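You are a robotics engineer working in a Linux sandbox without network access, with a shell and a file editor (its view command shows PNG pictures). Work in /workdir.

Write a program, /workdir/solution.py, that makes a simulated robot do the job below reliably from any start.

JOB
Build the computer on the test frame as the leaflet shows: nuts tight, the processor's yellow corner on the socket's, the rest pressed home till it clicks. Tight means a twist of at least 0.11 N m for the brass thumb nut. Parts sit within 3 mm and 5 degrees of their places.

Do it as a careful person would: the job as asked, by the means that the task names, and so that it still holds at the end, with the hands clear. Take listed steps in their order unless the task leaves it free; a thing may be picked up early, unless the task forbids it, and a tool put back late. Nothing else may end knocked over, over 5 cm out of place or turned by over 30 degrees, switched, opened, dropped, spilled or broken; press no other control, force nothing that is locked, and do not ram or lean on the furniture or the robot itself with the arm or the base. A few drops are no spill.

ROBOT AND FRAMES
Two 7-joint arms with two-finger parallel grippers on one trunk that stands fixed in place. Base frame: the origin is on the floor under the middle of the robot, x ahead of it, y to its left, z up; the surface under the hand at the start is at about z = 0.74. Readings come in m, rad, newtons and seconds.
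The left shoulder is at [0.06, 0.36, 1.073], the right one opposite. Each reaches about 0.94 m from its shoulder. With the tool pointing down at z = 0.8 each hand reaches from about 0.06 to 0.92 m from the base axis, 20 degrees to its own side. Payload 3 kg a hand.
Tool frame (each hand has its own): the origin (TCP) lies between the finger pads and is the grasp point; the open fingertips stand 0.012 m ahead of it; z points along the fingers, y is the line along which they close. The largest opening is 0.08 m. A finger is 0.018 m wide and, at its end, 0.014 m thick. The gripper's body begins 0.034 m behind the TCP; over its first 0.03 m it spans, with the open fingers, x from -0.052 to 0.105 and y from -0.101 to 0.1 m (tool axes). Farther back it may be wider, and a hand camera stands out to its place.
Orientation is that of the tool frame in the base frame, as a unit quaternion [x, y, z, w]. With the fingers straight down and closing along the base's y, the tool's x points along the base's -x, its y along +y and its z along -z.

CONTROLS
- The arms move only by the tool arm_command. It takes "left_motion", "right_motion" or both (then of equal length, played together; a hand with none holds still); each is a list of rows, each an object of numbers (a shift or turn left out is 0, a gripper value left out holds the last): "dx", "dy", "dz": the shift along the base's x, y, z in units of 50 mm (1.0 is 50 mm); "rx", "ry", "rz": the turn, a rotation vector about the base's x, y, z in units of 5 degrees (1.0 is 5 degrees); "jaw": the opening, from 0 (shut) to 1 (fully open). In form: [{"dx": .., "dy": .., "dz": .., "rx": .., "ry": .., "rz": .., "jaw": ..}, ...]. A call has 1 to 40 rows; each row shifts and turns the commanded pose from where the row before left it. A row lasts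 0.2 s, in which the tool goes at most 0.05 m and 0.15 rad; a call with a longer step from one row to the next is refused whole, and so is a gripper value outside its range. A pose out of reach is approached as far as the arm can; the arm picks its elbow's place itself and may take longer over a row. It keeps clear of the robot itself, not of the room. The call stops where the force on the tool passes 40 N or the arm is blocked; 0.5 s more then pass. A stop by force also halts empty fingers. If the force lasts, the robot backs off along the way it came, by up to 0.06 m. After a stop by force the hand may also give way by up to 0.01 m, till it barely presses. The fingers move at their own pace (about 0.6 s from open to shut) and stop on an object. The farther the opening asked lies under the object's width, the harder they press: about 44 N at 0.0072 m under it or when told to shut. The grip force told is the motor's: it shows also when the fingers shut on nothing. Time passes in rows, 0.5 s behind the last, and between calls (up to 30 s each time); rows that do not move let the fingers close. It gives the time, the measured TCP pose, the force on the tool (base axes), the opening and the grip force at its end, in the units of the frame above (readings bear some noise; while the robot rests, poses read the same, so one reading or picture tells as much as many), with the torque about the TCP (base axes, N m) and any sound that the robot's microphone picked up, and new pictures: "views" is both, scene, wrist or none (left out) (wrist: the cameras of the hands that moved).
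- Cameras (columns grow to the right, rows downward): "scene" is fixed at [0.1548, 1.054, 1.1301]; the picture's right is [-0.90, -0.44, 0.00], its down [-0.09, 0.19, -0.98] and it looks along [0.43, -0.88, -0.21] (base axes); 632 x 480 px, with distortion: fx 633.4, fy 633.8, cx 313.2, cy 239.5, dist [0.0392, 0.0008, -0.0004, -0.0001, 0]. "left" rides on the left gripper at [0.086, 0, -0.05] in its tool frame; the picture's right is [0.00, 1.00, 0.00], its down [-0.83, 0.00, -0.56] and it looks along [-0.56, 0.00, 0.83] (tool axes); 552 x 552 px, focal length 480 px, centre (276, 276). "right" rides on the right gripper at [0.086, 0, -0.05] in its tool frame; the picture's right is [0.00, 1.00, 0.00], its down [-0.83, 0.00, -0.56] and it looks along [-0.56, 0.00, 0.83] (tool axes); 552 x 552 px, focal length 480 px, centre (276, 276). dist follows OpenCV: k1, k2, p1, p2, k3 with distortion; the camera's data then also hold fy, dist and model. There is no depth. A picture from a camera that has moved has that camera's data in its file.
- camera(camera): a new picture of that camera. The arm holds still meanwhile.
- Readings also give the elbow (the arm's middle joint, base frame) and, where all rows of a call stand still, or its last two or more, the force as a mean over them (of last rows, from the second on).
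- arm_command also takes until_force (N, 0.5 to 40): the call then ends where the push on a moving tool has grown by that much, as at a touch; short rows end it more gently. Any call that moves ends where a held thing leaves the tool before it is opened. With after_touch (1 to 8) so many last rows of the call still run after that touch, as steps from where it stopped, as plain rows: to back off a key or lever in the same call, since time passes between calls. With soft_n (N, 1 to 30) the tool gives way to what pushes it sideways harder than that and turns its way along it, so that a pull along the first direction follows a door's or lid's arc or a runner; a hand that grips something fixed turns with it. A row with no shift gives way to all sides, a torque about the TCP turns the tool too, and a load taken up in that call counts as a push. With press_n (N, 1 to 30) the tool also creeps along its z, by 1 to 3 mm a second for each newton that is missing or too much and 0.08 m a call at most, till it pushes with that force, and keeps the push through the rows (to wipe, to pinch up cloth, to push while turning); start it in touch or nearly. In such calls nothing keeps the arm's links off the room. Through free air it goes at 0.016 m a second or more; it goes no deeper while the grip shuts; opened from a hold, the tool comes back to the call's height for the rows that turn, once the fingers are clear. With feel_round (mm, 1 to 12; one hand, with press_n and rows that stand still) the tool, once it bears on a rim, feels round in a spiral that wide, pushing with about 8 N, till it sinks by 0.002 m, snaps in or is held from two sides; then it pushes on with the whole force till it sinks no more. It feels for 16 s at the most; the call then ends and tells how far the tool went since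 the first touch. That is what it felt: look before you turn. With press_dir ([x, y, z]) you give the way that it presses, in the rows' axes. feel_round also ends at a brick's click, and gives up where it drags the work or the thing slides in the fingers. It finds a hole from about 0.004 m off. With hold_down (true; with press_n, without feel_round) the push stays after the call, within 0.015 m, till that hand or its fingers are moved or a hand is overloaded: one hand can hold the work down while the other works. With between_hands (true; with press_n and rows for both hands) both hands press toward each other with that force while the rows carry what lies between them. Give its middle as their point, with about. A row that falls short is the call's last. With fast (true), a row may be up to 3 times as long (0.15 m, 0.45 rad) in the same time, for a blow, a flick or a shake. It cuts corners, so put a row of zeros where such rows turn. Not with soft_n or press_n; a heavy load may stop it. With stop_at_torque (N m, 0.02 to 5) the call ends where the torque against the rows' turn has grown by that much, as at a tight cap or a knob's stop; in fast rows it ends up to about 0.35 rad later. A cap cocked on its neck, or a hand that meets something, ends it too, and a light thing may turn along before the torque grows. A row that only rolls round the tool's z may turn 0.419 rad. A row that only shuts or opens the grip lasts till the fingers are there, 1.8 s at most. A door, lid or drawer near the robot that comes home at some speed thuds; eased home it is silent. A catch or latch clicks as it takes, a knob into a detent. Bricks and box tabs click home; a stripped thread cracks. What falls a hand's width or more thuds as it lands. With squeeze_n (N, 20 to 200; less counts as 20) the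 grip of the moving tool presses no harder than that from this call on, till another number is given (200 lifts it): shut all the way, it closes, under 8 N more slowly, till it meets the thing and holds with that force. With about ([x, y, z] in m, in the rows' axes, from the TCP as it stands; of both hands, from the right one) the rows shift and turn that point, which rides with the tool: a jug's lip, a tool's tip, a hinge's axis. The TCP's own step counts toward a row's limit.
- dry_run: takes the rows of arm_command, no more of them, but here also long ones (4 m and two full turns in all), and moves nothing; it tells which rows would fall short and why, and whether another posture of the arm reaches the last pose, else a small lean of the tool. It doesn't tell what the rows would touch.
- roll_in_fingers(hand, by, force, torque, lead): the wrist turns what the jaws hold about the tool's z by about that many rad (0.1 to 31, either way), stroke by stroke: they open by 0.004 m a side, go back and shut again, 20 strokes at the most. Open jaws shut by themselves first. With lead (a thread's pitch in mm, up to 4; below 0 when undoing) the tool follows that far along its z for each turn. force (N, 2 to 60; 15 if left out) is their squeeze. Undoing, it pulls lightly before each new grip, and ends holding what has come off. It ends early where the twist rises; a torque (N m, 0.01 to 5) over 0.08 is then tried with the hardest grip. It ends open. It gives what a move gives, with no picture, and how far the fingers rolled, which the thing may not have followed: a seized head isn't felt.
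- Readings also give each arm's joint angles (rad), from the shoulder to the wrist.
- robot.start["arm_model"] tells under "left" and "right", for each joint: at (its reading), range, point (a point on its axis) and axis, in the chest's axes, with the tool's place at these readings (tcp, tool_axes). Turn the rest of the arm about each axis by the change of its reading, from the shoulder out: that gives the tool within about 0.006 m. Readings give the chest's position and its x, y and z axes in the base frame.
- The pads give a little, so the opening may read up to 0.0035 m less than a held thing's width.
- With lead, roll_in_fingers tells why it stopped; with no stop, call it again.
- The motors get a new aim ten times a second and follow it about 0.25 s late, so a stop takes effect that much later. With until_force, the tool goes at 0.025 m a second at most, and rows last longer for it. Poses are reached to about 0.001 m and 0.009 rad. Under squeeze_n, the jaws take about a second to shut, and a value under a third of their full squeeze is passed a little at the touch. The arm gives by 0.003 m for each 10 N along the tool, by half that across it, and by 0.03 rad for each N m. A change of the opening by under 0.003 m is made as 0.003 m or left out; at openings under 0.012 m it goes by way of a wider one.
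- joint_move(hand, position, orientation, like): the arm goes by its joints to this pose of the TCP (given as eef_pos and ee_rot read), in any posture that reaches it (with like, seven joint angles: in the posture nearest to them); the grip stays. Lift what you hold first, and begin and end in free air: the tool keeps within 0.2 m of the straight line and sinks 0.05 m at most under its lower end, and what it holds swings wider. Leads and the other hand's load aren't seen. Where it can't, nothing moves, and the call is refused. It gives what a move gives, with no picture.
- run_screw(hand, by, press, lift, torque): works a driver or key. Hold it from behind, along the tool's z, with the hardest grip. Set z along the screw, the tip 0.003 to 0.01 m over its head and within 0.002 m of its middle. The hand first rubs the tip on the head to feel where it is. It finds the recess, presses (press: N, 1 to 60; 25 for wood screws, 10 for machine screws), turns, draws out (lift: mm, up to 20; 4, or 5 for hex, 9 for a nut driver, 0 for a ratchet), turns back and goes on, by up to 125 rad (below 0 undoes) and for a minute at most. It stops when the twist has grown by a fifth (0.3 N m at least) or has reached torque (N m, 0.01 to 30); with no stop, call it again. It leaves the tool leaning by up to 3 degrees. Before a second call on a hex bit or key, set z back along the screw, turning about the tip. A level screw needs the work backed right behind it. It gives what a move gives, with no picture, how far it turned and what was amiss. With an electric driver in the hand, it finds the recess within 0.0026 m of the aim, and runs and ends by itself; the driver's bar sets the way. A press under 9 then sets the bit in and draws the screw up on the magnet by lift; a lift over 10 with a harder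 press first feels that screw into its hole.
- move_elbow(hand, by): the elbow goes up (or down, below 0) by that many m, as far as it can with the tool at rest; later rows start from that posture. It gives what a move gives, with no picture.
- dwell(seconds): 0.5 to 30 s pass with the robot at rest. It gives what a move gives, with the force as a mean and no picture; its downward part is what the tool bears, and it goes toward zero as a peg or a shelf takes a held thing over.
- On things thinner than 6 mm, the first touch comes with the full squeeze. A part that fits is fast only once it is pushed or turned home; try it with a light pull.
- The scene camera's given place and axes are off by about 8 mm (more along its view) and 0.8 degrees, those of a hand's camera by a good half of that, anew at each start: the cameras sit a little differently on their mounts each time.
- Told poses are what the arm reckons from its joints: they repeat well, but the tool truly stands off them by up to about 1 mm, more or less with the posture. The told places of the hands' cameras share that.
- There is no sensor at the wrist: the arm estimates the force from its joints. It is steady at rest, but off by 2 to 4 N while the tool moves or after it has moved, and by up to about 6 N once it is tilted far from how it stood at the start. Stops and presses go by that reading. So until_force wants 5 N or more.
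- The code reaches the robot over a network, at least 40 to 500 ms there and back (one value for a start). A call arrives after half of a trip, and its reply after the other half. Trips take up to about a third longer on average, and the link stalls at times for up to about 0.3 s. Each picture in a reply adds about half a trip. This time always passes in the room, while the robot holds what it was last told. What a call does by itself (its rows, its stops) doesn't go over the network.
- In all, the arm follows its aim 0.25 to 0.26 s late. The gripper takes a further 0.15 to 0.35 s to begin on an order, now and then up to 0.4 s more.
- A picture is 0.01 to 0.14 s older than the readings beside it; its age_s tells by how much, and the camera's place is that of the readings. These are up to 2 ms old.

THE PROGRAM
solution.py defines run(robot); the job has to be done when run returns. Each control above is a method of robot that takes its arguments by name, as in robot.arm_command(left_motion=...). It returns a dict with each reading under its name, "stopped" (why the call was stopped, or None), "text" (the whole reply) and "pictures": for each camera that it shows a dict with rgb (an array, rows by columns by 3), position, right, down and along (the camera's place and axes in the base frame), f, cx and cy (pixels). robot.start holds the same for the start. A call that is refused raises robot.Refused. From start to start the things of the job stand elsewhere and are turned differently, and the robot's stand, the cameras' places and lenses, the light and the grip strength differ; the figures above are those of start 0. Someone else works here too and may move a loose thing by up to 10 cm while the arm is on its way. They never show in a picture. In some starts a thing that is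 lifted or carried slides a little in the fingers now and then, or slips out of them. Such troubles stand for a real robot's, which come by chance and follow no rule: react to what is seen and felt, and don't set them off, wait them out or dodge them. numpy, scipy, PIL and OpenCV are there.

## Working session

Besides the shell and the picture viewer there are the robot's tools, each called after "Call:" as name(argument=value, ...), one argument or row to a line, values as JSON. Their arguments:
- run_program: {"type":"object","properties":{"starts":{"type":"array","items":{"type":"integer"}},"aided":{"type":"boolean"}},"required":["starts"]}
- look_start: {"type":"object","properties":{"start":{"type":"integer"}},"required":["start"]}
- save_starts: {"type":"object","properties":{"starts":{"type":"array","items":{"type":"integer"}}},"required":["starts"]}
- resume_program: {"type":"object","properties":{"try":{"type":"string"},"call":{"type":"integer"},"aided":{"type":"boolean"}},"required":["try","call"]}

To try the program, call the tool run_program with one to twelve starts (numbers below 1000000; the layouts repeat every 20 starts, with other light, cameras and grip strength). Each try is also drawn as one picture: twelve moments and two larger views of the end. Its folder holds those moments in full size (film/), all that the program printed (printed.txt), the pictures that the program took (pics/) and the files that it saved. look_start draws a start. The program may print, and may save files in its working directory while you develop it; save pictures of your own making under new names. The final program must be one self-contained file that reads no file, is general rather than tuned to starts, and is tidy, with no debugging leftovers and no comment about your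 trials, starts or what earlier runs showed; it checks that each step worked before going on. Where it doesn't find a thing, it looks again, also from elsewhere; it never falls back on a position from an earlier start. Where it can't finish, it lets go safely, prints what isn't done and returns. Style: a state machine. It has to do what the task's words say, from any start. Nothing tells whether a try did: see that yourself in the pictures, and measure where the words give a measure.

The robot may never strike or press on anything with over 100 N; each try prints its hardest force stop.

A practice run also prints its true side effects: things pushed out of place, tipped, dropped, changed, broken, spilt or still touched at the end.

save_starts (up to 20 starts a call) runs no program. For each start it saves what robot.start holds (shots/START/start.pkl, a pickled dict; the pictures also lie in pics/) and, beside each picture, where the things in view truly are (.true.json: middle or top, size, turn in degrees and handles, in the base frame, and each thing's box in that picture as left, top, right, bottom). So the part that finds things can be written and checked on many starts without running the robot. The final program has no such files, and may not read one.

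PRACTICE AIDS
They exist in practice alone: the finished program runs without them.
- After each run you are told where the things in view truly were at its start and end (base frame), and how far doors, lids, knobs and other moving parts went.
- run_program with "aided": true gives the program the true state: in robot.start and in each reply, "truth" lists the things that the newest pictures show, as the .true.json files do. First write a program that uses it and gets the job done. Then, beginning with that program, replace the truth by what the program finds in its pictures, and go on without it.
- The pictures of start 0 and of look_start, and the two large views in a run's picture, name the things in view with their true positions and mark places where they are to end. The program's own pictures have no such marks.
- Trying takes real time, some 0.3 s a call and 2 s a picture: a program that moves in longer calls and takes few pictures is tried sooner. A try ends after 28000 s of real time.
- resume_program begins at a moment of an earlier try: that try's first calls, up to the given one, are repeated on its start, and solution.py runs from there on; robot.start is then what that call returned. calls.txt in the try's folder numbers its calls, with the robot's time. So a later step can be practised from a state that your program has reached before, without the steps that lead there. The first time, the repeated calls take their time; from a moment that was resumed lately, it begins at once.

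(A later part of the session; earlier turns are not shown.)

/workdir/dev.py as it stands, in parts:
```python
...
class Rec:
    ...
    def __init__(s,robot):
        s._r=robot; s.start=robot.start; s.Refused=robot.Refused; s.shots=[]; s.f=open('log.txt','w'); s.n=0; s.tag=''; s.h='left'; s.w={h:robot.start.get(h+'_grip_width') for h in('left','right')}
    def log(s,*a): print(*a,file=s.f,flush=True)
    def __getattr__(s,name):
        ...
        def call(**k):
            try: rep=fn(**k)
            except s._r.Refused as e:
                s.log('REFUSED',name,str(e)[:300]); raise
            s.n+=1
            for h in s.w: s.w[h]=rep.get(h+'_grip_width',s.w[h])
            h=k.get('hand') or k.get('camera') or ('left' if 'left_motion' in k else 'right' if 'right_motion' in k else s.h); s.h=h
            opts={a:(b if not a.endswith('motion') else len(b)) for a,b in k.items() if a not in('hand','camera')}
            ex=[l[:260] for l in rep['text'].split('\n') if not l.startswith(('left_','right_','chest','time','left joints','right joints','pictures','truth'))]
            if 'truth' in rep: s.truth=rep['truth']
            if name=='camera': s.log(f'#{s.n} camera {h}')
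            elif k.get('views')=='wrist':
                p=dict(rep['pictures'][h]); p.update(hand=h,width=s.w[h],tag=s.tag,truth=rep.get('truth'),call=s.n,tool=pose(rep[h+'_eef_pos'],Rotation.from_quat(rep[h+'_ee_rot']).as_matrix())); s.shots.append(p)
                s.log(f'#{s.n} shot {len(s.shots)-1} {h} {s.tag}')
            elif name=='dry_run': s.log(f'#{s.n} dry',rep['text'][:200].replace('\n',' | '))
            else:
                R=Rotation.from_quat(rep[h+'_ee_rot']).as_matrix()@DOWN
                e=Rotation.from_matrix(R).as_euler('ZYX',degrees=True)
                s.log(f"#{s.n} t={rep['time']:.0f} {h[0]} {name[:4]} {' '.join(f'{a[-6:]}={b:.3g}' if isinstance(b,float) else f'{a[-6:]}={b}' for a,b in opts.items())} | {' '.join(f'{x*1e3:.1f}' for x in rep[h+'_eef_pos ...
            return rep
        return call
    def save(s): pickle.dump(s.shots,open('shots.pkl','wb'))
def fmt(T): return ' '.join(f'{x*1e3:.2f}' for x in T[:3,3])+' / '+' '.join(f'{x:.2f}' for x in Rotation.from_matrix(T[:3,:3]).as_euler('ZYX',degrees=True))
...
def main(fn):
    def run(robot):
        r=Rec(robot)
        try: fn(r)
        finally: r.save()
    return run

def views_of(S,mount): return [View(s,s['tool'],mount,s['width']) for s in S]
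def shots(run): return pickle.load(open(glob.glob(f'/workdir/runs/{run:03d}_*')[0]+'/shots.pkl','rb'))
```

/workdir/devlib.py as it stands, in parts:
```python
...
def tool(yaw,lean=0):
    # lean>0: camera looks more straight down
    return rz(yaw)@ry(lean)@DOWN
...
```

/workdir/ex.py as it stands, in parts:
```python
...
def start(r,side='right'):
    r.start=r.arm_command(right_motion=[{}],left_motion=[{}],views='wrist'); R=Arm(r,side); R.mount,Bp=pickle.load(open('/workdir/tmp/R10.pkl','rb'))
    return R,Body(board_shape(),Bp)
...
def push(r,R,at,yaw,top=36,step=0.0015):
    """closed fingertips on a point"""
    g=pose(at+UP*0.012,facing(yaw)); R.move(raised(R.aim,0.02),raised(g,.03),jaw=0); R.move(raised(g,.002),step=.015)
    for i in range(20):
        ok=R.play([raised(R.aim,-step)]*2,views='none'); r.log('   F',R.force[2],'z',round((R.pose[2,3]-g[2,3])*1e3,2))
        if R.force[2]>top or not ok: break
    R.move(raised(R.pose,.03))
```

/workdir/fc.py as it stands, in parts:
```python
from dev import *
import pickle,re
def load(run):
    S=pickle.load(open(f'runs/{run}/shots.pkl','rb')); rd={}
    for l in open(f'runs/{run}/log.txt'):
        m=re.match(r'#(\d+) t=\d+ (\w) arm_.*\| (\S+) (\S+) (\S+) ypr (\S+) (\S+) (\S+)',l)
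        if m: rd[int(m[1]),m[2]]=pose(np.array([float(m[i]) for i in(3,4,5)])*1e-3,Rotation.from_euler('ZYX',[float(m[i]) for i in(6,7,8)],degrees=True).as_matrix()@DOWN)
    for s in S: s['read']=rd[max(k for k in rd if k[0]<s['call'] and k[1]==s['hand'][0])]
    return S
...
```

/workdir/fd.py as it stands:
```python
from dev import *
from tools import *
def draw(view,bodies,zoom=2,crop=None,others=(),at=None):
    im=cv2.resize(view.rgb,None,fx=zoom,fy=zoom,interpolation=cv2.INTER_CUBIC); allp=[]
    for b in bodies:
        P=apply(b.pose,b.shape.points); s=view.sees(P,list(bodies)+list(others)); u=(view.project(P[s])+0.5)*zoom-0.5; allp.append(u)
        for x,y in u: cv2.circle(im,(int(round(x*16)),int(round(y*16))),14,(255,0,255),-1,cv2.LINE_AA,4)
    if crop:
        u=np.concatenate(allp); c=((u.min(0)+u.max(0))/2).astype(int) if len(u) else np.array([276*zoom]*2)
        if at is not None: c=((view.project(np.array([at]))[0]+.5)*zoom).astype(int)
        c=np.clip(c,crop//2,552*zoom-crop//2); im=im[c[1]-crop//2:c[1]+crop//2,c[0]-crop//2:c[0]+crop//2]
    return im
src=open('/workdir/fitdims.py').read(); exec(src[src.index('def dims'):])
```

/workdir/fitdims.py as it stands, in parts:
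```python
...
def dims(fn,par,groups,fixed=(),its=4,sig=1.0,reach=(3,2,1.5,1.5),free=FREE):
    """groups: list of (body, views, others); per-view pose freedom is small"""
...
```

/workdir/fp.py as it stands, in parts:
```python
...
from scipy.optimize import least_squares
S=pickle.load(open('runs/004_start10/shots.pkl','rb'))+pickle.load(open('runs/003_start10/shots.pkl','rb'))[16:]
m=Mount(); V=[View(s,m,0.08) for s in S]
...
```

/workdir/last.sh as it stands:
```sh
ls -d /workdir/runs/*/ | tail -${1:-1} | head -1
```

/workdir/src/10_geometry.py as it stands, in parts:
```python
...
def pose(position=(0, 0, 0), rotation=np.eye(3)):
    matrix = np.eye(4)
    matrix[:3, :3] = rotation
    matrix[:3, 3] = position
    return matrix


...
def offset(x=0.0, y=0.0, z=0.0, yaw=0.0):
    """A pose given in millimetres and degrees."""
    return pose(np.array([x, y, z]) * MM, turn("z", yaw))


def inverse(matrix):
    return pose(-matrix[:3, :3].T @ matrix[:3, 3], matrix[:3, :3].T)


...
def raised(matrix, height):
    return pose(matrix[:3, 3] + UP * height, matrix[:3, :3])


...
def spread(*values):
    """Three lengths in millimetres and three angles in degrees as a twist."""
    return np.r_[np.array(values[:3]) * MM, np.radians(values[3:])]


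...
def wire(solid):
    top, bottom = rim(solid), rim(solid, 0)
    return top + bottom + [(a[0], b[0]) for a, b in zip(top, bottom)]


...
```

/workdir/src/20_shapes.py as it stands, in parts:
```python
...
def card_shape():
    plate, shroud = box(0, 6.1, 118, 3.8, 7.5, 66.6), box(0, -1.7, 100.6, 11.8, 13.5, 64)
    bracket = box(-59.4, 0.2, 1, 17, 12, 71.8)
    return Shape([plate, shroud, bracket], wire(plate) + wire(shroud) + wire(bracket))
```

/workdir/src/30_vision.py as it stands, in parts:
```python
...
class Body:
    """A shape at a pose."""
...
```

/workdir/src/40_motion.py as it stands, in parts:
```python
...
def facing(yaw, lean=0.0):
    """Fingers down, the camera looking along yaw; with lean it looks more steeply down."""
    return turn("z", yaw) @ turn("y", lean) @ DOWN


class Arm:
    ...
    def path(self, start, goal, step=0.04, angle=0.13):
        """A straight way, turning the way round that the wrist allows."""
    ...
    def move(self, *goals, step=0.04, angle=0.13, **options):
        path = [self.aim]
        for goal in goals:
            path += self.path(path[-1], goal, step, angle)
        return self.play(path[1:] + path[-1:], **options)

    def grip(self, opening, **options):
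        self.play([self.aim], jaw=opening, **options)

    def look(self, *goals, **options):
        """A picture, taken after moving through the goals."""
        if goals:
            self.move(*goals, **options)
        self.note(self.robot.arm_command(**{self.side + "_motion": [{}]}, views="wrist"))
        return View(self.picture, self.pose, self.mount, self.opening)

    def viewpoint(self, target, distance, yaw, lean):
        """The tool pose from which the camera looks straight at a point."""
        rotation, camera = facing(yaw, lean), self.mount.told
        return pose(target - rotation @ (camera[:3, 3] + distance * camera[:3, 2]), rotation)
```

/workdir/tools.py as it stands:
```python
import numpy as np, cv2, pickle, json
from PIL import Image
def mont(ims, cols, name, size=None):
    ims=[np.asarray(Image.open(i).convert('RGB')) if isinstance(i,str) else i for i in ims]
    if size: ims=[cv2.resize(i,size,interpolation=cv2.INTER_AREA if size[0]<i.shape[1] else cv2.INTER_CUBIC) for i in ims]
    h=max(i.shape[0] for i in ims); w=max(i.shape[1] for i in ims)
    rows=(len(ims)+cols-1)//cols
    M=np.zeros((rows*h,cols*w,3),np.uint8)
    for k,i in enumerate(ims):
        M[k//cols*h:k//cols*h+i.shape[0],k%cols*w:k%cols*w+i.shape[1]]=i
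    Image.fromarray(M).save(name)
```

```bash
cd /workdir && cat > lg.sh <<'EOF'
grep -v ' shot ' $(./last.sh $1)log.txt | grep -v 'arm_ motion=[0-9]* \(views=none \)\?|.*/[0-9]*$' | cut -c1-330 | sed 's/ ss_dir=\[0, 0, -1\]//; s/; the commanded pose.*//' | awk '/^   F/{printf "%s", $0; next}{print}'
EOF
chmod +x lg.sh; ./lg.sh; python3 -c "
from fd import *
S=shots(15); print([(i,s['hand'][0],s['tag']) for i,s in enumerate(S)])
mont([s['rgb'] for s in S if s['hand']=='left' and s['tag']]+[[s['rgb'] for s in S if s['tag']=='ram'][-3]],3,'tmp/a.png')
"
```

```text
== fan
part 448.27 -396.42 743.90 / -88.19 0.00 0.04 0.83
   fine 0 0.04 0.18 0.30 / 0.12 -0.27 -0.13 0.19
inhand 0.05 -0.04 15.63 / -89.92 -0.21 -179.81 0.73
inhand 0.05 -0.10 15.64 / -89.93 -0.21 -179.83 0.54
board 425.37 -23.82 765.73 / -85.90 0.16 -0.03 0.36
   fine 5 -0.77 -0.30 -0.19 / 0.33 -0.09 0.26 0.68
#15 t=972 r arm_ motion=15 ress_n=5 | 446.2 -2.4 824.1 ypr 4.0 0.2 -0.2 F [-2.0, -2.3, 5.3] T [0.28, -0.26, 0.14] w 49.3/26
   rel -0.03 0.38 4.29 / -0.15 -0.22 0.01
  seen -20.46 21.78 39.70 / 0.38 -0.20 0.16 0.59
   F 0.0 z -0.38   F 3.8 z -0.78   F 8.0 z -0.78   F 9.9 z -0.88   F 14.8 z -0.98   F 17.0 z -1.08   F 19.4 z -1.18#27 t=984 r arm_ motion=2 views=none | 446.6 -1.9 829.1 ypr 4.1 -0.2 -0.0 F [-6.3, -2.6, 21.4] T [-0.08, -0.16, 0.17] w 49.0/26 heard: snap
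   F 21.4 z -2.68   F 22.3 z -3.48   F 23.8 z -3.58   F 25.9 z -4.48   F 28.2 z -4.58   F 31.6 z -5.58   F 33.5 z -5.88#34 t=991 r arm_ motion=3 | 447.3 -1.7 854.6 ypr 4.2 -0.1 0.5 F [-0.6, -0.1, -0.6] T [0.17, -0.21, 0.1] w 49.0/26 heard: pop
== ram
part 389.85 -258.55 744.56 / -88.43 -0.00 -0.01 0.26
#37 t=996 r arm_ motion=5 | 391.0 -256.9 798.7 ypr 1.9 -0.1 -0.0 F [-1.9, 0.5, 2.0] T [0.09, -0.23, 0.16] w 49.0/26 stops so far: 1, the hardest at 40 N stopped in row 4 (right hand): the force on the tool passed its limit at 40 N (the readings are from after the stop)
#38 t=997 r arm_ motion=2 | 392.6 -256.9 798.6 ypr 1.9 -0.5 -0.0 F [-2.1, 0.4, 1.3] T [0.0, -0.26, 0.07] w 49.0/26 stops so far: 2, the hardest at 43 N stopped in row 2 (right hand): the force on the tool passed its limit at 43 N (the readings are from after the stop)
#39 t=998 r arm_ motion=2 | 393.3 -257.0 798.6 ypr 1.8 -0.7 -0.0 F [-0.3, 0.5, 1.4] T [-0.01, -0.16, 0.02] w 49.0/26 stops so far: 3, the hardest at 43 N stopped in row 2 (right hand): the force on the tool passed its limit at 41 N (the readings are from after the stop)
#40 t=999 r arm_ motion=2 | 393.6 -257.3 798.6 ypr 1.7 -0.9 -0.0 F [-1.6, 0.0, 2.5] T [0.04, -0.14, 0.04] w 49.0/26 stops so far: 4, the hardest at 50 N stopped in row 2 (right hand): the force on the tool passed its limit at 50 N (the readings are from after the stop)
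#41 t=1000 r arm_ motion=2 | 393.6 -257.3 798.5 ypr 1.7 -0.9 0.1 F [-2.0, 0.9, 6.6] T [-0.06, -0.1, 0.04] w 49.0/26 stops so far: 5, the hardest at 50 N stopped in row 2 (right hand): the force on the tool passed its limit at 42 N (the readings are from after the stop)
#42 t=1001 r arm_ motion=2 | 393.8 -257.1 798.3 ypr 1.8 -0.9 0.1 F [-1.5, 0.9, 4.4] T [-0.1, -0.15, 0.13] w 49.0/26 stops so far: 6, the hardest at 50 N stopped in row 2 (right hand): the force on the tool passed its limit at 46 N (the readings are from after the stop)
#43 t=1002 r arm_ motion=2 | 394.2 -257.0 798.4 ypr 1.9 -0.9 0.2 F [-1.1, -0.3, 1.9] T [0.17, -0.18, 0.09] w 49.0/26 stops so far: 7, the hardest at 60 N stopped in row 2 (right hand): the force on the tool passed its limit at 60 N (the readings are from after the stop)
   fine 5 -4.35 -1.55 -23.84 / -0.24 0.92 -0.38 4.2
#44 t=1003 r arm_ motion=1 | 394.9 -256.6 798.4 ypr 1.9 -0.9 0.2 F [-2.1, -0.9, 7.6] T [0.2, -0.11, 0.1] w 49.0/26 stops so far: 7, the hardest at 60 N
inhand -1.46 5.96 53.74 / -89.55 0.92 179.79 0.34
#46 t=1005 r arm_ motion=4 | 394.5 -257.2 817.4 ypr 1.9 -0.9 0.2 F [-1.2, -0.1, 0.3] T [-0.03, -0.17, 0.04] w 49.0/26 stops so far: 7, the hardest at 60 N
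#47 t=1006 r arm_ motion=4 | 394.8 -256.9 917.4 ypr 1.9 -0.9 0.2 F [-0.9, 0.4, -0.5] T [0.05, -0.1, 0.1] w 49.0/26 stops so far: 7, the hardest at 60 N
#48 t=1012 r arm_ motion=25 | 423.5 -100.0 902.4 ypr -179.8 -1.0 0.3 F [-2.0, 0.3, -0.9] T [0.07, -0.3, 0.15] w 49.0/26 stops so far: 7, the hardest at 60 N
#50 t=1016 l arm_ motion=15 | 429.4 -0.1 931.4 ypr -90.0 -45.0 0.3 F [0.7, -0.6, 0.2] T [0.35, 0.05, -0.13] w 80.0/0 stops so far: 7, the hardest at 60 N
#52 t=1020 l arm_ motion=15 | 419.0 420.9 1000.4 ypr 0.0 0.0 0.1 F [1.3, -0.7, 0.9] T [0.11, 0.15, -0.07] w 80.0/0 stops so far: 7, the hardest at 60 N
#53 t=1027 r arm_ motion=29 | 445.3 -52.4 831.7 ypr 5.0 -0.9 0.4 F [0.0, 0.1, 0.5] T [0.09, -0.04, 0.22] w 49.0/26 stops so far: 7, the hardest at 60 N
inhand -1.52 5.88 53.71 / -89.94 0.92 179.80 0.16
board 423.27 -24.37 765.89 / -85.95 0.17 -0.05 0.24
#55 t=1029 r arm_ motion=2 | 444.1 -53.1 831.1 ypr 4.4 -0.9 0.7 F [2.5, -0.1, 5.9] T [0.22, 0.06, 0.19] w 49.0/26 stops so far: 7, the hardest at 60 N
#56 t=1030 r arm_ motion=2 | 444.1 -53.1 831.1 ypr 4.4 -0.9 0.7 F [2.5, -0.1, 6.0] T [0.24, 0.07, 0.19] w 49.0/26 stops so far: 7, the hardest at 60 N
#57 t=1031 r arm_ motion=2 | 444.1 -53.0 831.1 ypr 4.4 -0.9 0.7 F [2.3, -0.1, 6.1] T [0.23, 0.06, 0.18] w 49.0/26 stops so far: 7, the hardest at 60 N
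#58 t=1032 r arm_ motion=2 | 444.0 -53.0 831.1 ypr 4.4 -0.9 0.7 F [2.3, -0.1, 6.1] T [0.25, 0.07, 0.19] w 49.0/26 stops so far: 7, the hardest at 60 N
#59 t=1032 r arm_ motion=2 | 444.0 -53.0 831.1 ypr 4.4 -0.9 0.7 F [2.3, -0.1, 6.1] T [0.23, 0.07, 0.2] w 49.0/26 stops so far: 7, the hardest at 60 N
#60 t=1034 r arm_ motion=2 | 444.0 -53.0 831.1 ypr 4.4 -0.9 0.7 F [1.9, -0.1, 6.2] T [0.25, 0.05, 0.19] w 49.0/26 stops so far: 7, the hardest at 60 N
   fine 5 -0.76 0.33 -2.80 / -0.29 0.05 -0.24 0.98
#61 t=1037 r arm_ motion=15 ress_n=5 | 443.2 -53.4 830.9 ypr 4.1 -0.7 0.8 F [0.1, -0.4, 5.7] T [0.16, 0.17, 0.25] w 49.0/25 stops so far: 7, the hardest at 60 N
   rel 0.32 -0.24 10.41 / 0.01 0.41 -0.15
#63 t=1040 r arm_ motion=10 ress_n=12 | 443.3 -53.4 830.8 ypr 4.1 -0.7 1.0 F [-1.8, -1.7, 10.9] T [0.27, 0.24, 0.31] w 49.0/26 stops so far: 7, the hardest at 60 N
   rel 0.11 -0.14 10.31 / 0.02 0.64 -0.15
#64 t=1042 r arm_ motion=1 | 443.2 -53.5 830.8 ypr 4.2 -0.6 1.0 F [0.3, 0.2, 0.7] T [0.09, 0.02, 0.2] w 49.0/26 stops so far: 7, the hardest at 60 N
  seen 31.63 10.89 0.13 / 0.09 -0.80 -0.03 0.24
#66 t=1044 r arm_ motion=3 | 437.4 -54.4 838.3 ypr 4.2 0.0 -0.6 F [-0.8, -1.4, 0.0] T [0.23, -0.18, 0.1] w 49.0/26 stops so far: 7, the hardest at 60 N
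#67 t=1044 r arm_ motion=3 | 437.4 -55.1 830.5 ypr 4.2 0.0 -0.6 F [-2.4, -1.2, 1.3] T [0.08, -0.27, 0.11] w 49.0/26 stops so far: 8, the hardest at 60 N stopped in row 2 (right hand): the force on the tool passed its limit at 40 N (the readings are from after the stop)
#68 t=1046 r arm_ motion=2 views=none | 437.4 -55.1 830.6 ypr 4.2 0.0 -0.5 F [-2.0, -1.2, 3.3] T [0.13, -0.26, 0.1] w 49.0/26 stops so far: 8, the hardest at 60 N
   F 3.3 z 17.81#69 t=1046 r arm_ motion=2 views=none | 437.5 -55.2 830.5 ypr 4.2 0.0 -0.5 F [-2.5, -2.1, 5.8] T [0.16, -0.23, 0.13] w 49.0/26 stops so far: 8, the hardest at 60 N
   F 5.8 z 17.71#70 t=1047 r arm_ motion=2 views=none | 437.6 -55.3 830.3 ypr 4.2 0.0 -0.2 F [-3.4, -3.8, 10.5] T [0.22, -0.19, 0.15] w 49.0/26 stops so far: 8, the hardest at 60 N
   F 10.5 z 17.51#71 t=1048 r arm_ motion=2 views=none | 437.7 -55.4 830.2 ypr 4.4 0.2 -0.2 F [-5.2, -7.1, 14.2] T [0.26, -0.12, 0.21] w 49.0/26 stops so far: 8, the hardest at 60 N
   F 14.2 z 17.41#72 t=1049 r arm_ motion=2 views=none | 437.8 -55.5 830.0 ypr 4.4 0.2 0.0 F [-6.5, -8.2, 18.9] T [0.35, -0.04, 0.26] w 49.0/26 stops so far: 8, the hardest at 60 N
   F 18.9 z 17.21#73 t=1050 r arm_ motion=2 views=none | 438.2 -55.6 829.7 ypr 4.2 0.1 0.1 F [-5.2, -9.1, 20.8] T [0.34, -0.04, 0.23] w 49.0/26 stops so far: 8, the hardest at 60 N
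   F 20.8 z 16.91#74 t=1051 r arm_ motion=2 views=none | 438.3 -55.7 829.6 ypr 4.4 0.1 0.2 F [-5.6, -9.7, 23.0] T [0.38, -0.01, 0.25] w 49.0/26 stops so far: 8, the hardest at 60 N
   F 23.0 z 16.81#75 t=1052 r arm_ motion=2 views=none | 438.4 -55.8 829.4 ypr 4.4 0.1 0.3 F [-6.5, -10.5, 25.5] T [0.46, 0.02, 0.27] w 49.0/26 stops so far: 8, the hardest at 60 N
   F 25.5 z 16.61#76 t=1053 r arm_ motion=2 views=none | 438.9 -56.2 828.8 ypr 4.5 0.2 0.5 F [-7.2, -12.2, 29.3] T [0.54, 0.05, 0.32] w 49.0/26 stops so far: 8, the hardest at 60 N
   F 29.3 z 16.01#77 t=1054 r arm_ motion=2 views=none | 439.0 -56.4 828.6 ypr 4.4 0.1 0.6 F [-6.7, -13.3, 32.0] T [0.58, 0.05, 0.34] w 49.0/26 stops so far: 8, the hardest at 60 N
   F 32.0 z 15.81#78 t=1055 r arm_ motion=2 views=none | 438.2 -56.4 822.3 ypr 4.4 0.2 0.0 F [-1.0, -0.6, 2.6] T [0.05, -0.16, 0.16] w 49.0/26 stops so far: 9, the hardest at 60 N stopped in row 2 (right hand): the force on the tool passed its limit at 48 N (the readings are from after the stop)
   F 2.6 z 9.51#79 t=1056 r arm_ motion=2 | 438.4 -56.5 851.9 ypr 4.4 0.2 -0.1 F [0.2, -0.1, -1.6] T [0.06, -0.06, 0.05] w 49.0/26 stops so far: 9, the hardest at 60 N
== gpu
#80 t=1060 r arm_ motion=17 | 549.3 -354.3 853.8 ypr 91.8 0.2 -0.1 F [1.1, -0.4, 0.6] T [0.05, -0.03, 0.11] w 49.0/26 stops so far: 9, the hardest at 60 N
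part 550.78 -355.55 744.00 / -88.22 -0.01 0.05 0.19
#82 t=1062 r arm_ motion=5 | 558.7 -354.6 831.9 ypr 91.6 0.1 -1.7 F [0.8, -0.9, 4.9] T [0.01, -0.09, 0.13] w 49.0/26 stops so far: 10, the hardest at 60 N stopped in row 5 (right hand): the force on the tool passed its limit at 43 N (the readings are from after the stop)
#83 t=1063 r arm_ motion=2 | 560.6 -355.0 832.0 ypr 91.6 0.0 -1.8 F [-0.6, 0.1, 6.1] T [-0.12, -0.29, 0.22] w 49.0/25 stops so far: 11, the hardest at 60 N stopped in row 2 (right hand): the force on the tool passed its limit at 43 N (the readings are from after the stop)
#84 t=1064 r arm_ motion=2 | 561.8 -355.0 831.8 ypr 91.6 0.1 -1.9 F [-0.7, 0.1, 6.5] T [0.0, -0.12, 0.04] w 49.0/26 stops so far: 12, the hardest at 60 N stopped in row 2 (right hand): the force on the tool passed its limit at 42 N (the readings are from after the stop)
#85 t=1065 r arm_ motion=2 | 562.2 -355.1 831.7 ypr 91.6 0.1 -1.7 F [-1.7, 0.6, 5.7] T [0.12, -0.22, 0.07] w 49.0/26 stops so far: 13, the hardest at 60 N stopped in row 2 (right hand): the force on the tool passed its limit at 42 N (the readings are from after the stop)
#86 t=1066 r arm_ motion=2 | 562.3 -356.3 831.9 ypr 91.6 -0.1 -2.0 F [-0.5, 0.5, 8.1] T [0.08, -0.06, 0.16] w 49.0/26 stops so far: 14, the hardest at 62 N stopped in row 2 (right hand): the force on the tool passed its limit at 62 N (the readings are from after the stop)
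#87 t=1067 r arm_ motion=2 | 563.5 -357.7 831.5 ypr 91.5 -0.1 -1.5 F [0.4, -1.3, 9.7] T [-0.1, -0.08, 0.14] w 49.0/26 stops so far: 15, the hardest at 62 N stopped in row 2 (right hand): the force on the tool passed its limit at 59 N (the readings are from after the stop)
#88 t=1068 r arm_ motion=2 | 562.2 -357.5 831.7 ypr 91.5 0.0 -1.5 F [0.4, 1.3, 0.4] T [-0.1, -0.05, 0.11] w 49.0/26 stops so far: 16, the hardest at 62 N stopped in row 2 (right hand): the force on the tool passed its limit at 59 N (the readings are from after the stop)
   fine 5 -11.27 1.96 -27.70 / -0.03 1.41 0.32 12.76
#89 t=1069 r arm_ motion=1 | 563.9 -358.0 831.6 ypr 91.5 0.1 -1.7 F [-0.4, -1.4, 8.3] T [0.09, -0.11, 0.15] w 49.0/26 stops so far: 16, the hardest at 62 N
inhand 3.07 13.25 87.54 / -0.31 -0.09 -178.55 0.25
#91 t=1071 r arm_ motion=4 | 562.6 -358.1 850.5 ypr 91.5 0.1 -1.5 F [0.3, 0.2, -1.0] T [0.02, -0.04, 0.11] w 49.0/26 stops so far: 16, the hardest at 62 N
#92 t=1072 r arm_ motion=4 | 562.9 -358.4 950.4 ypr 91.5 0.1 -1.5 F [0.3, -0.3, -0.1] T [0.12, -0.22, 0.14] w 49.0/26 stops so far: 16, the hardest at 62 N
#93 t=1076 r arm_ motion=14 | 428.2 -113.4 937.3 ypr -0.1 0.5 -1.3 F [0.5, -0.4, 0.5] T [0.03, -0.1, 0.09] w 49.0/26 stops so far: 16, the hardest at 62 N
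#95 t=1080 l arm_ motion=15 | 428.6 0.5 933.0 ypr -90.5 -45.3 0.5 F [0.8, -1.9, 0.2] T [0.39, 0.18, -0.11] w 80.0/0 stops so far: 16, the hardest at 62 N
#97 t=1084 l arm_ motion=15 | 418.5 419.1 1000.4 ypr 0.0 -0.1 -0.1 F [0.8, -1.3, 0.3] T [0.24, 0.01, -0.1] w 80.0/0 stops so far: 16, the hardest at 62 N
[(0, 'l', ''), (1, 'r', ''), (2, 'r', ''), (3, 'r', ''), (4, 'r', ''), (5, 'r', 'ram'), (6, 'r', 'ram'), (7, 'r', 'ram'), (8, 'l', 'ram'), (9, 'r', 'ram'), (10, 'r', 'ram'), (11, 'r', 'ram'), (12, 'r', 'gpu'), (13, 'r', 'gpu'), (14, 'r', 'gpu'), (15, 'l', 'gpu')]
```

View /workdir/tmp/a.png

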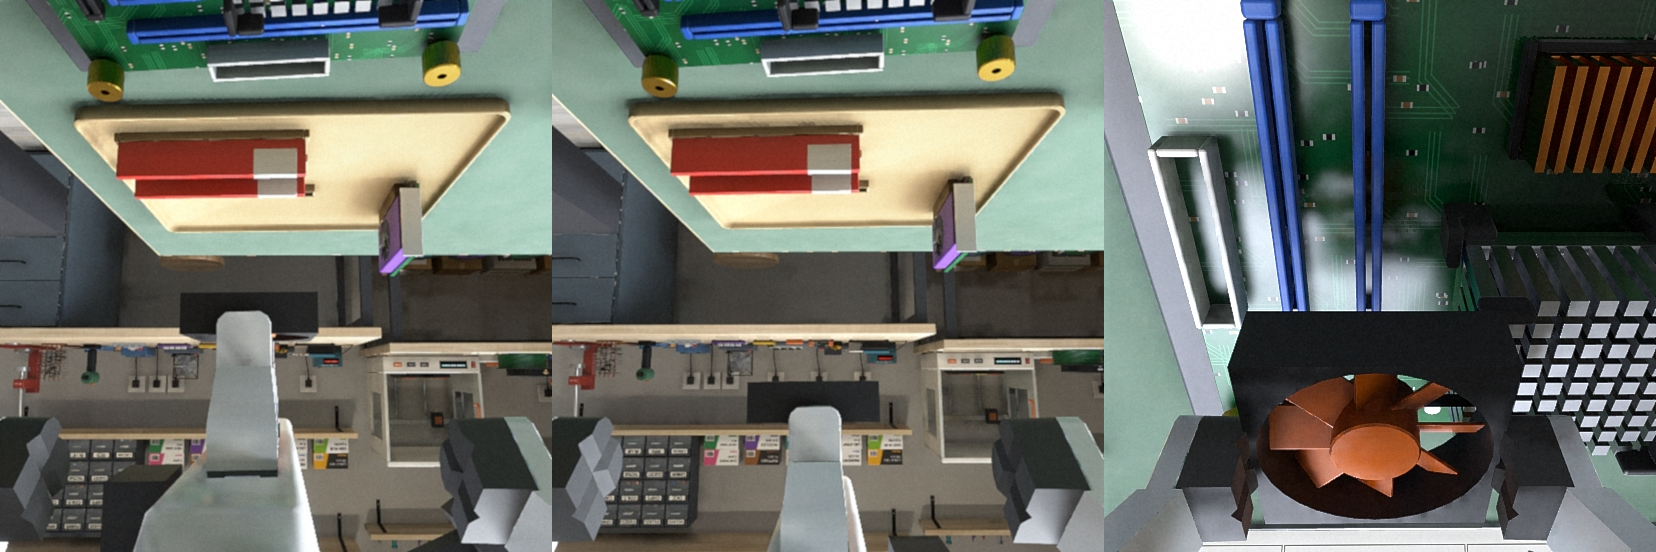

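```bash
cd /workdir && python3 - <<'EOF'
s=open('ex.py').read()
s=s.replace("R.move(raised(R.aim,0.02),raised(g,.03),jaw=0);","R.move(raised(R.aim,0.02),raised(g,.02)); R.grip(0);")
s=s.replace("if R.force[2]>top or not ok: break","if R.force[2]>top or not ok or 'heard' in R.text: break")
open('ex.py','w').write(s)
s=open('dev.py').read()
s=s.replace("            return rep\n","            if s.strict and 'passed its limit' in rep['text']: raise SystemError('force stop')\n            return rep\n")
s=s.replace("s.tag='';","s.tag=''; s.strict=True;").replace("'pictures','truth'","'pictures','truth','stops so far'")
s=s.replace("        try: fn(r)\n","        try: fn(r)\n        except SystemError as e: r.log('ABORT',e)\n")
open('dev.py','w').write(s)
EOF
```

```text
(no output)
```

Call:
resume_program(
  try="runs/014_start10",
  call=248,
)

```text
start 10: the program ran to its end; ended at 1066 s after 75 calls; force stops 0; side effects: tc card is still touched; picture: runs/016_start10/film.png
truly, at the start (base frame, m): test frame middle [0.429, -0.025, 0.758], turned -86.0 degrees; mainboard middle [0.409, 0.281, 0.77], turned -81.0 degrees; processor middle [0.355, -0.324, 0.755], turned -88.0 degrees; brass thumb nut middle [0.523, 0.391, 0.752], turned -81.0 degrees; brass thumb nut middle [0.532, 0.337, 0.752], turned -81.0 degrees; brass thumb nut middle [0.541, 0.282, 0.752], turned -81.0 degrees; brass thumb nut middle [0.549, 0.228, 0.752], turned -81.0 degrees; processor heat sink middle [0.359, -0.399, 0.762], turned -88.0 degrees; processor fan middle [0.449, -0.397, 0.751], turned -88.0 degrees; copper chipset cooler middle [0.518, -0.224, 0.752], turned -88.0 degrees; yellow power module middle [0.419, -0.294, 0.75], turned 101.0 degrees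; red memory module middle [0.388, -0.218, 0.761], turned -88.0 degrees; red memory module middle [0.389, -0.258, 0.761], turned -88.0 degrees; purple graphics card middle [0.55, -0.354, 0.78], turned -88.0 degrees; black mainboard tray middle [0.436, 0.306, 0.746], turned -81.0 degrees; computer leaflet middle [0.723, 0.019, 0.873], turned -86.0 degrees
truly, at the end (base frame, m): test frame middle [0.426, -0.023, 0.758], turned -86.0 degrees; mainboard middle [0.426, -0.024, 0.781], turned -86.0 degrees; brass thumb nut middle [0.344, 0.048, 0.774], turned -110.0 degrees; brass thumb nut middle [0.355, -0.106, 0.774], turned -112.0 degrees; brass thumb nut middle [0.509, -0.094, 0.774], turned -109.0 degrees; processor heat sink middle [0.447, -0.002, 0.792], turned -86.0 degrees; processor fan middle [0.447, -0.002, 0.812], turned -86.0 degrees; copper chipset cooler middle [0.389, -0.006, 0.775], turned -86.0 degrees; yellow power module middle [0.419, -0.294, 0.75], turned 101.0 degrees; red memory module middle [0.388, -0.218, 0.761], turned -88.0 degrees; red memory module middle [0.441, -0.053, 0.783], turned -86.0 degrees; purple graphics card middle [0.431, -0.101, 0.886], turned 179.0 degrees; beige component tray middle [0.446, -0.312, 0.749], turned -88.0 degrees; black mainboard tray middle [0.436, 0.306, 0.746], turned -81.0 degrees; computer leaflet middle [0.723, 0.019, 0.873], turned -86.0 degrees
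```

```bash
cd /workdir && ./lg.sh | head -50; python3 -c "
from fd import *
S=shots(16); print([(i,s['hand'][0],s['tag']) for i,s in enumerate(S)])
mont([s['rgb'] for s in S if s['hand']=='left' and s['tag']]+[[s['rgb'] for s in S if s['tag']=='ram'][-3]],3,'tmp/a.png')
"
```

```text
== fan
part 448.19 -396.75 743.89 / -88.27 -0.01 0.04 0.83
   fine 1 0.26 -0.14 0.49 / -0.01 -0.38 0.12 0.3
inhand 0.07 -0.43 15.47 / -90.03 -0.43 -179.96 0.7
inhand 0.08 -0.47 15.47 / -90.07 -0.44 -179.92 0.56
board 425.94 -23.83 765.79 / -85.66 0.16 -0.02 0.38
   fine 1 0.02 0.02 -0.70 / 0.06 0.12 -0.08 0.08
#11 t=968 r arm_ motion=15 ress_n=5 | 446.0 -2.5 823.6 ypr 4.2 0.2 -0.1 F [-0.7, 0.3, 4.3] T [-0.01, -0.11, 0.12] w 49.3/26
   rel 0.07 0.13 3.90 / -0.03 -0.19 0.22
  seen -20.13 22.11 39.37 / 0.09 -0.12 0.19 0.62
   F 1.1 z 0.86   F 4.4 z 0.76   F 6.9 z 0.76   F 11.6 z 0.66   F 13.3 z 0.66   F 18.1 z 0.56   F 20.4 z 0.46   F 22.9 z 0.46#25 t=982 r arm_ motion=2 views=none | 446.4 -1.7 831.3 ypr 4.2 0.0 0.0 F [-7.1, -3.7, 26.4] T [-0.07, 0.1, 0.15] w 0.0/20 heard: snap
   F 26.4 z -0.54== ram
part 389.20 -258.38 744.52 / -88.43 0.03 -0.00 0.41
   fine 4 -0.10 0.01 0.22 / 0.03 -0.11 -0.26 0.1
inhand -0.26 0.26 29.73 / -89.55 -0.10 -179.97 0.42
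inhand 0.56 0.74 29.78 / -90.35 -0.11 -179.99 0.28
board 427.66 -23.50 765.80 / -85.59 0.17 -0.03 0.22
   fine 5 2.61 -1.07 -2.82 / -0.07 -0.20 -0.29 3.02
#51 t=1028 r arm_ motion=15 ress_n=5 | 440.2 -53.1 807.2 ypr 4.4 0.3 0.2 F [-9.0, -1.1, 4.8] T [0.07, -0.05, 0.26] w 5.2/25
   rel -1.24 -2.64 10.72 / 0.29 0.08 -0.20
#53 t=1032 r arm_ motion=10 ress_n=12 | 440.2 -53.1 806.7 ypr 4.4 0.2 0.2 F [-11.6, -3.0, 12.4] T [0.08, -0.01, 0.3] w 5.2/26
   rel -1.24 -2.58 10.22 / 0.29 0.08 -0.08
  seen 30.91 11.16 7.28 / -0.16 -0.66 0.79 0.53
   F 7.9 z 2.6   F 10.3 z 2.3   F 12.6 z 2.3#62 t=1042 r arm_ motion=2 views=none | 443.2 -53.0 811.9 ypr 3.6 0.1 0.1 F [-0.3, 0.3, 10.1] T [0.12, -0.01, 0.17] w 0.0/19 heard: snap
   F 10.1 z -0.8== gpu
part 550.21 -355.33 744.04 / -88.15 0.01 0.03 0.36
   fine 0 -0.02 -0.24 0.44 / 0.18 -0.03 0.39 0.24
inhand 0.06 0.12 59.62 / -0.63 -0.18 179.87 0.29
[(0, 'l', ''), (1, 'r', ''), (2, 'r', ''), (3, 'r', ''), (4, 'r', ''), (5, 'r', 'ram'), (6, 'r', 'ram'), (7, 'r', 'ram'), (8, 'l', 'ram'), (9, 'r', 'ram'), (10, 'r', 'ram'), (11, 'r', 'ram'), (12, 'r', 'gpu'), (13, 'r', 'gpu'), (14, 'r', 'gpu'), (15, 'l', 'gpu')]
```

View /workdir/tmp/a.png

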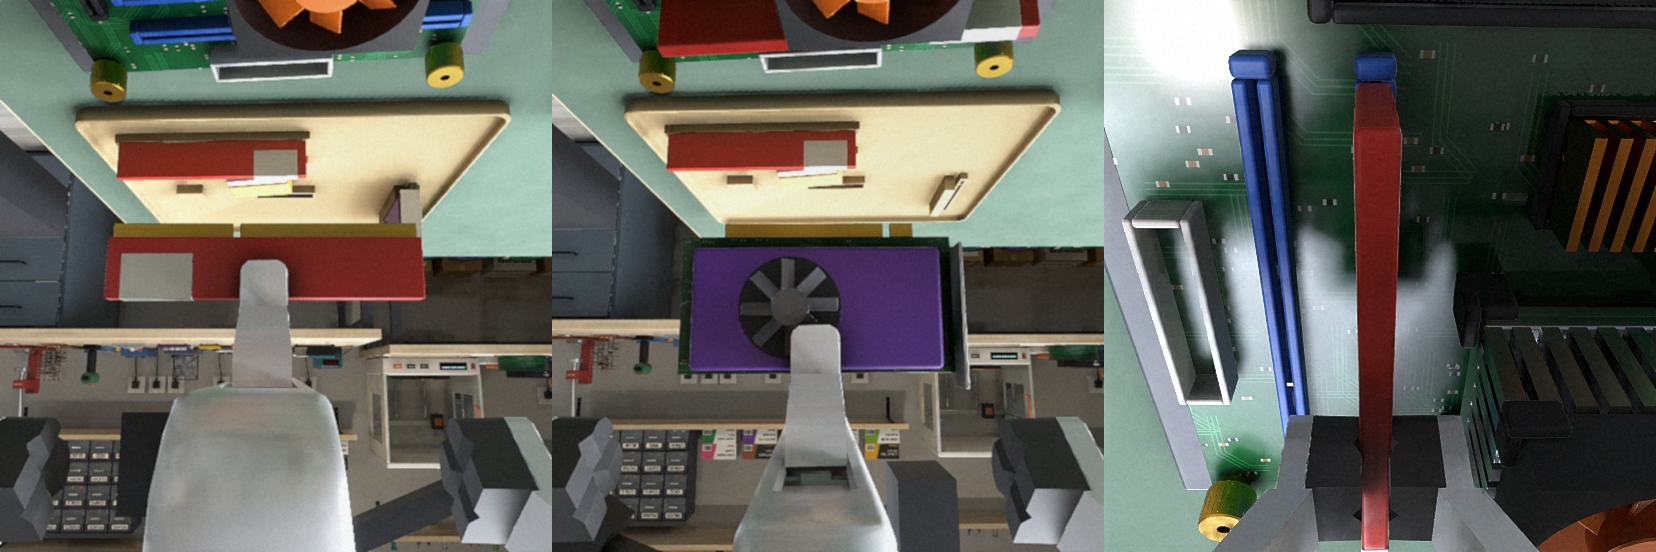

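```bash
cd /workdir && cat > solution.py <<'EOF'
import sys; sys.path.insert(0,'/workdir')
from ex import *
@main
def run(r):
    R,B=start(r); L=Arm(r,'left'); L.mount=pickle.load(open('/workdir/tmp/L10.pkl','rb'))
    H=inverse(R.pose)@pickle.load(open('/workdir/tmp/gpu_held.pkl','rb')); r.tag='gpu'; out=[]
    for yaw in (180,-135,-90,-45,0):
        g=offset(430,-100,880,yaw); R.move(g@inverse(H)); v=R.look()
        for d,lean in ((.2,-55),):
            L.look(L.viewpoint(g[:3,3]+[0,0,.02],d,-90,lean)); out.append(v.tool)
    pickle.dump((H,out),open('/workdir/tmp/gpu_views.pkl','wb'))
    L.move(pose((0.42,0.42,1.0),facing(0)))
EOF
```

```text
(no output)
```

Call:
resume_program(
  try="runs/016_start10",
  call=323,
)

```text
start 10: the program ran to its end; ended at 1096 s after 22 calls; force stops 0; side effects: tc card is still touched; picture: runs/017_start10/film.png
truly, at the start (base frame, m): test frame middle [0.429, -0.025, 0.758], turned -86.0 degrees; mainboard middle [0.409, 0.281, 0.77], turned -81.0 degrees; processor middle [0.355, -0.324, 0.755], turned -88.0 degrees; brass thumb nut middle [0.523, 0.391, 0.752], turned -81.0 degrees; brass thumb nut middle [0.532, 0.337, 0.752], turned -81.0 degrees; brass thumb nut middle [0.541, 0.282, 0.752], turned -81.0 degrees; brass thumb nut middle [0.549, 0.228, 0.752], turned -81.0 degrees; processor heat sink middle [0.359, -0.399, 0.762], turned -88.0 degrees; processor fan middle [0.449, -0.397, 0.751], turned -88.0 degrees; copper chipset cooler middle [0.518, -0.224, 0.752], turned -88.0 degrees; yellow power module middle [0.419, -0.294, 0.75], turned 101.0 degrees; red memory module middle [0.388, -0.218, 0.761], turned -88.0 degrees; red memory module middle [0.389, -0.258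, 0.761], turned -88.0 degrees; purple graphics card middle [0.55, -0.354, 0.78], turned -88.0 degrees; black mainboard tray middle [0.436, 0.306, 0.746], turned -81.0 degrees; computer leaflet middle [0.723, 0.019, 0.873], turned -86.0 degrees
truly, at the end (base frame, m): test frame middle [0.426, -0.023, 0.758], turned -86.0 degrees; mainboard middle [0.426, -0.024, 0.781], turned -86.0 degrees; brass thumb nut middle [0.344, 0.048, 0.774], turned -110.0 degrees; brass thumb nut middle [0.497, 0.059, 0.774], turned -104.0 degrees; brass thumb nut middle [0.355, -0.106, 0.774], turned -112.0 degrees; brass thumb nut middle [0.509, -0.094, 0.774], turned -109.0 degrees; processor heat sink middle [0.447, -0.002, 0.792], turned -86.0 degrees; processor fan middle [0.447, -0.002, 0.812], turned -86.0 degrees; copper chipset cooler middle [0.389, -0.006, 0.775], turned -86.0 degrees; yellow power module middle [0.419, -0.294, 0.75], turned 101.0 degrees; red memory module middle [0.388, -0.218, 0.761], turned -88.0 degrees; red memory module middle [0.443, -0.053, 0.787], turned -86.0 degrees; purple graphics card middle [0.429, -0.1, 0.916], turned 0.0 degrees; black mainboard tray middle [0.436, 0.306, 0.746], turned -81.0 degrees; beige component tray middle [0.446, -0.312, 0.749], turned -88.0 degrees; computer leaflet middle [0.723, 0.019, 0.873], turned -86.0 degrees
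```

```bash
cd /workdir && ./lg.sh | head -20; python3 -c "
from fd import *
S=shots(17); H,T=pickle.load(open('tmp/gpu_views.pkl','rb')); mL=pickle.load(open('tmp/L10.pkl','rb')); mR=pickle.load(open('tmp/R10.pkl','rb'))[0]
V=views_of([s for s in S if s['hand']=='left' and s['tag']],mL)
ims=[draw(v,[Body(card_shape(),t@H)],zoom=1.5 and 2,crop=680) for v,t in zip(V,T)]
v=views_of([s for s in S if s['hand']=='right' and s['tag']][:1],mR)[0]; ims.append(draw(v,[Body(card_shape(),v.tool@H)],zoom=2))
mont(ims,3,'tmp/a.png',size=(520,520))
"
```

```text
(no output)
```

View /workdir/tmp/a.png

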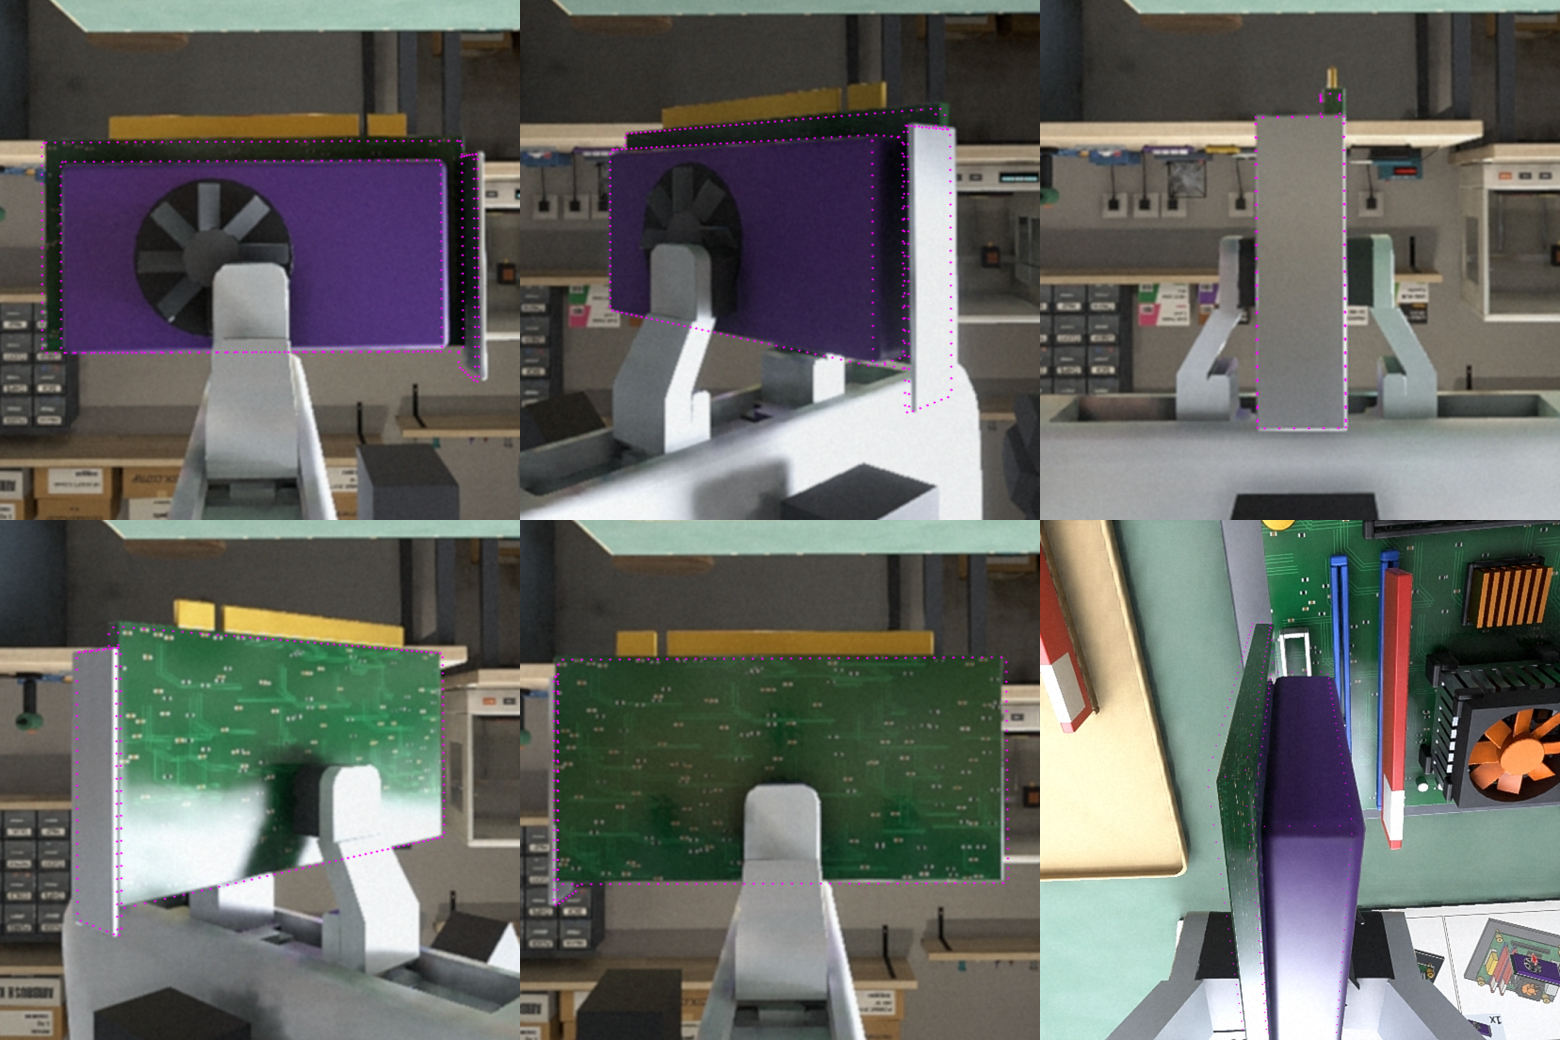

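```bash
cd /workdir && cat > fg.py <<'EOF'
from fd import *
S=shots(17); H,T=pickle.load(open('tmp/gpu_views.pkl','rb')); mL=pickle.load(open('tmp/L10.pkl','rb')); mR=pickle.load(open('tmp/R10.pkl','rb'))[0]
V=views_of([s for s in S if s['hand']=='left' and s['tag']],mL)
groups=[(Body(card_shape(),t@H),[v],[]) for v,t in zip(V,T)]
S4=shots(4); print(set(s['tag'] for s in S4))
src=open('fc.py').read(); exec(src[src.index('import pickle'):src.index("S=load")])
S4=load('004_start10')
for s in S4: s['tool']=s['read']
GV=views_of([s for s in S4 if 'card' in s['tag'] or 'gpu' in s['tag']],mR)+views_of([s for s in shots(16) if s['tag']=='gpu' and s['hand']=='right'][:2],mR)
G=Body(card_shape(),offset(550.2,-355.3,744,-88.2)); groups.append((G,GV,[])); print(len(GV))
def bx(x0,x1,y0,y1,z0,z1): return np.array([[x0,y0,z0],[x1,y1,z1]])
def card(px0,px1,py0,py1,pz0,pz1,sx0,sx1,sy0,sz0,sz1,bx0,by0,by1,bz0,bz1,cx0,cx1,cy,cz0,fx,fz,fr):
    P=bx(px0,px1,py0,py1,pz0,pz1); Sh=bx(sx0,sx1,sy0,py0,sz0,sz1); Br=bx(bx0,bx0+1.2,by0,by1,bz0,bz1); C=bx(cx0,cx1,cy-.8,cy+.8,cz0,pz0)
    ring=[((fx+fr*np.cos(a)+.1*np.sin(a),sy0,fz+fr*np.sin(a)-.1*np.cos(a)),(fx+fr*np.cos(a)-.1*np.sin(a),sy0,fz+fr*np.sin(a)+.1*np.cos(a))) for a in np.arange(32)*np.pi/16]
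    return [P,Sh,Br,C],wire(P)+wire(Sh)+wire(Br)+wire(C)[4:]+ring
par=dict(px0=-59,px1=59,py0=4.2,py1=8,pz0=7.5,pz1=66.6,sx0=-50.3,sx1=50.3,sy0=-7.6,sz0=13.5,sz1=64,bx0=-60,by0=-8.3,by1=8.7,bz0=12,bz1=71.8,cx0=-42.5,cx1=39,cy=6.1,cz0=0.5,fx=11,fz=38.5,fr=20)
for k in range(3): par,st=dims(card,par,groups,fixed=('px1','py1','pz1'),its=4,free=spread(2,2,2,1,1,1))
print(fmt(G.pose))
EOF
python3 fg.py
```

```text
{'pwr', 'cool', 'cpu', 'gpu', 'ram', 'sink', 'fan'}Traceback (most recent call last):
  File "/workdir/fg.py", line 7, in <module>
    S4=load('004_start10')
  File "<string>", line 4, in load
FileNotFoundError: [Errno 2] No such file or directory: 'runs/004_start10/log.txt'
```

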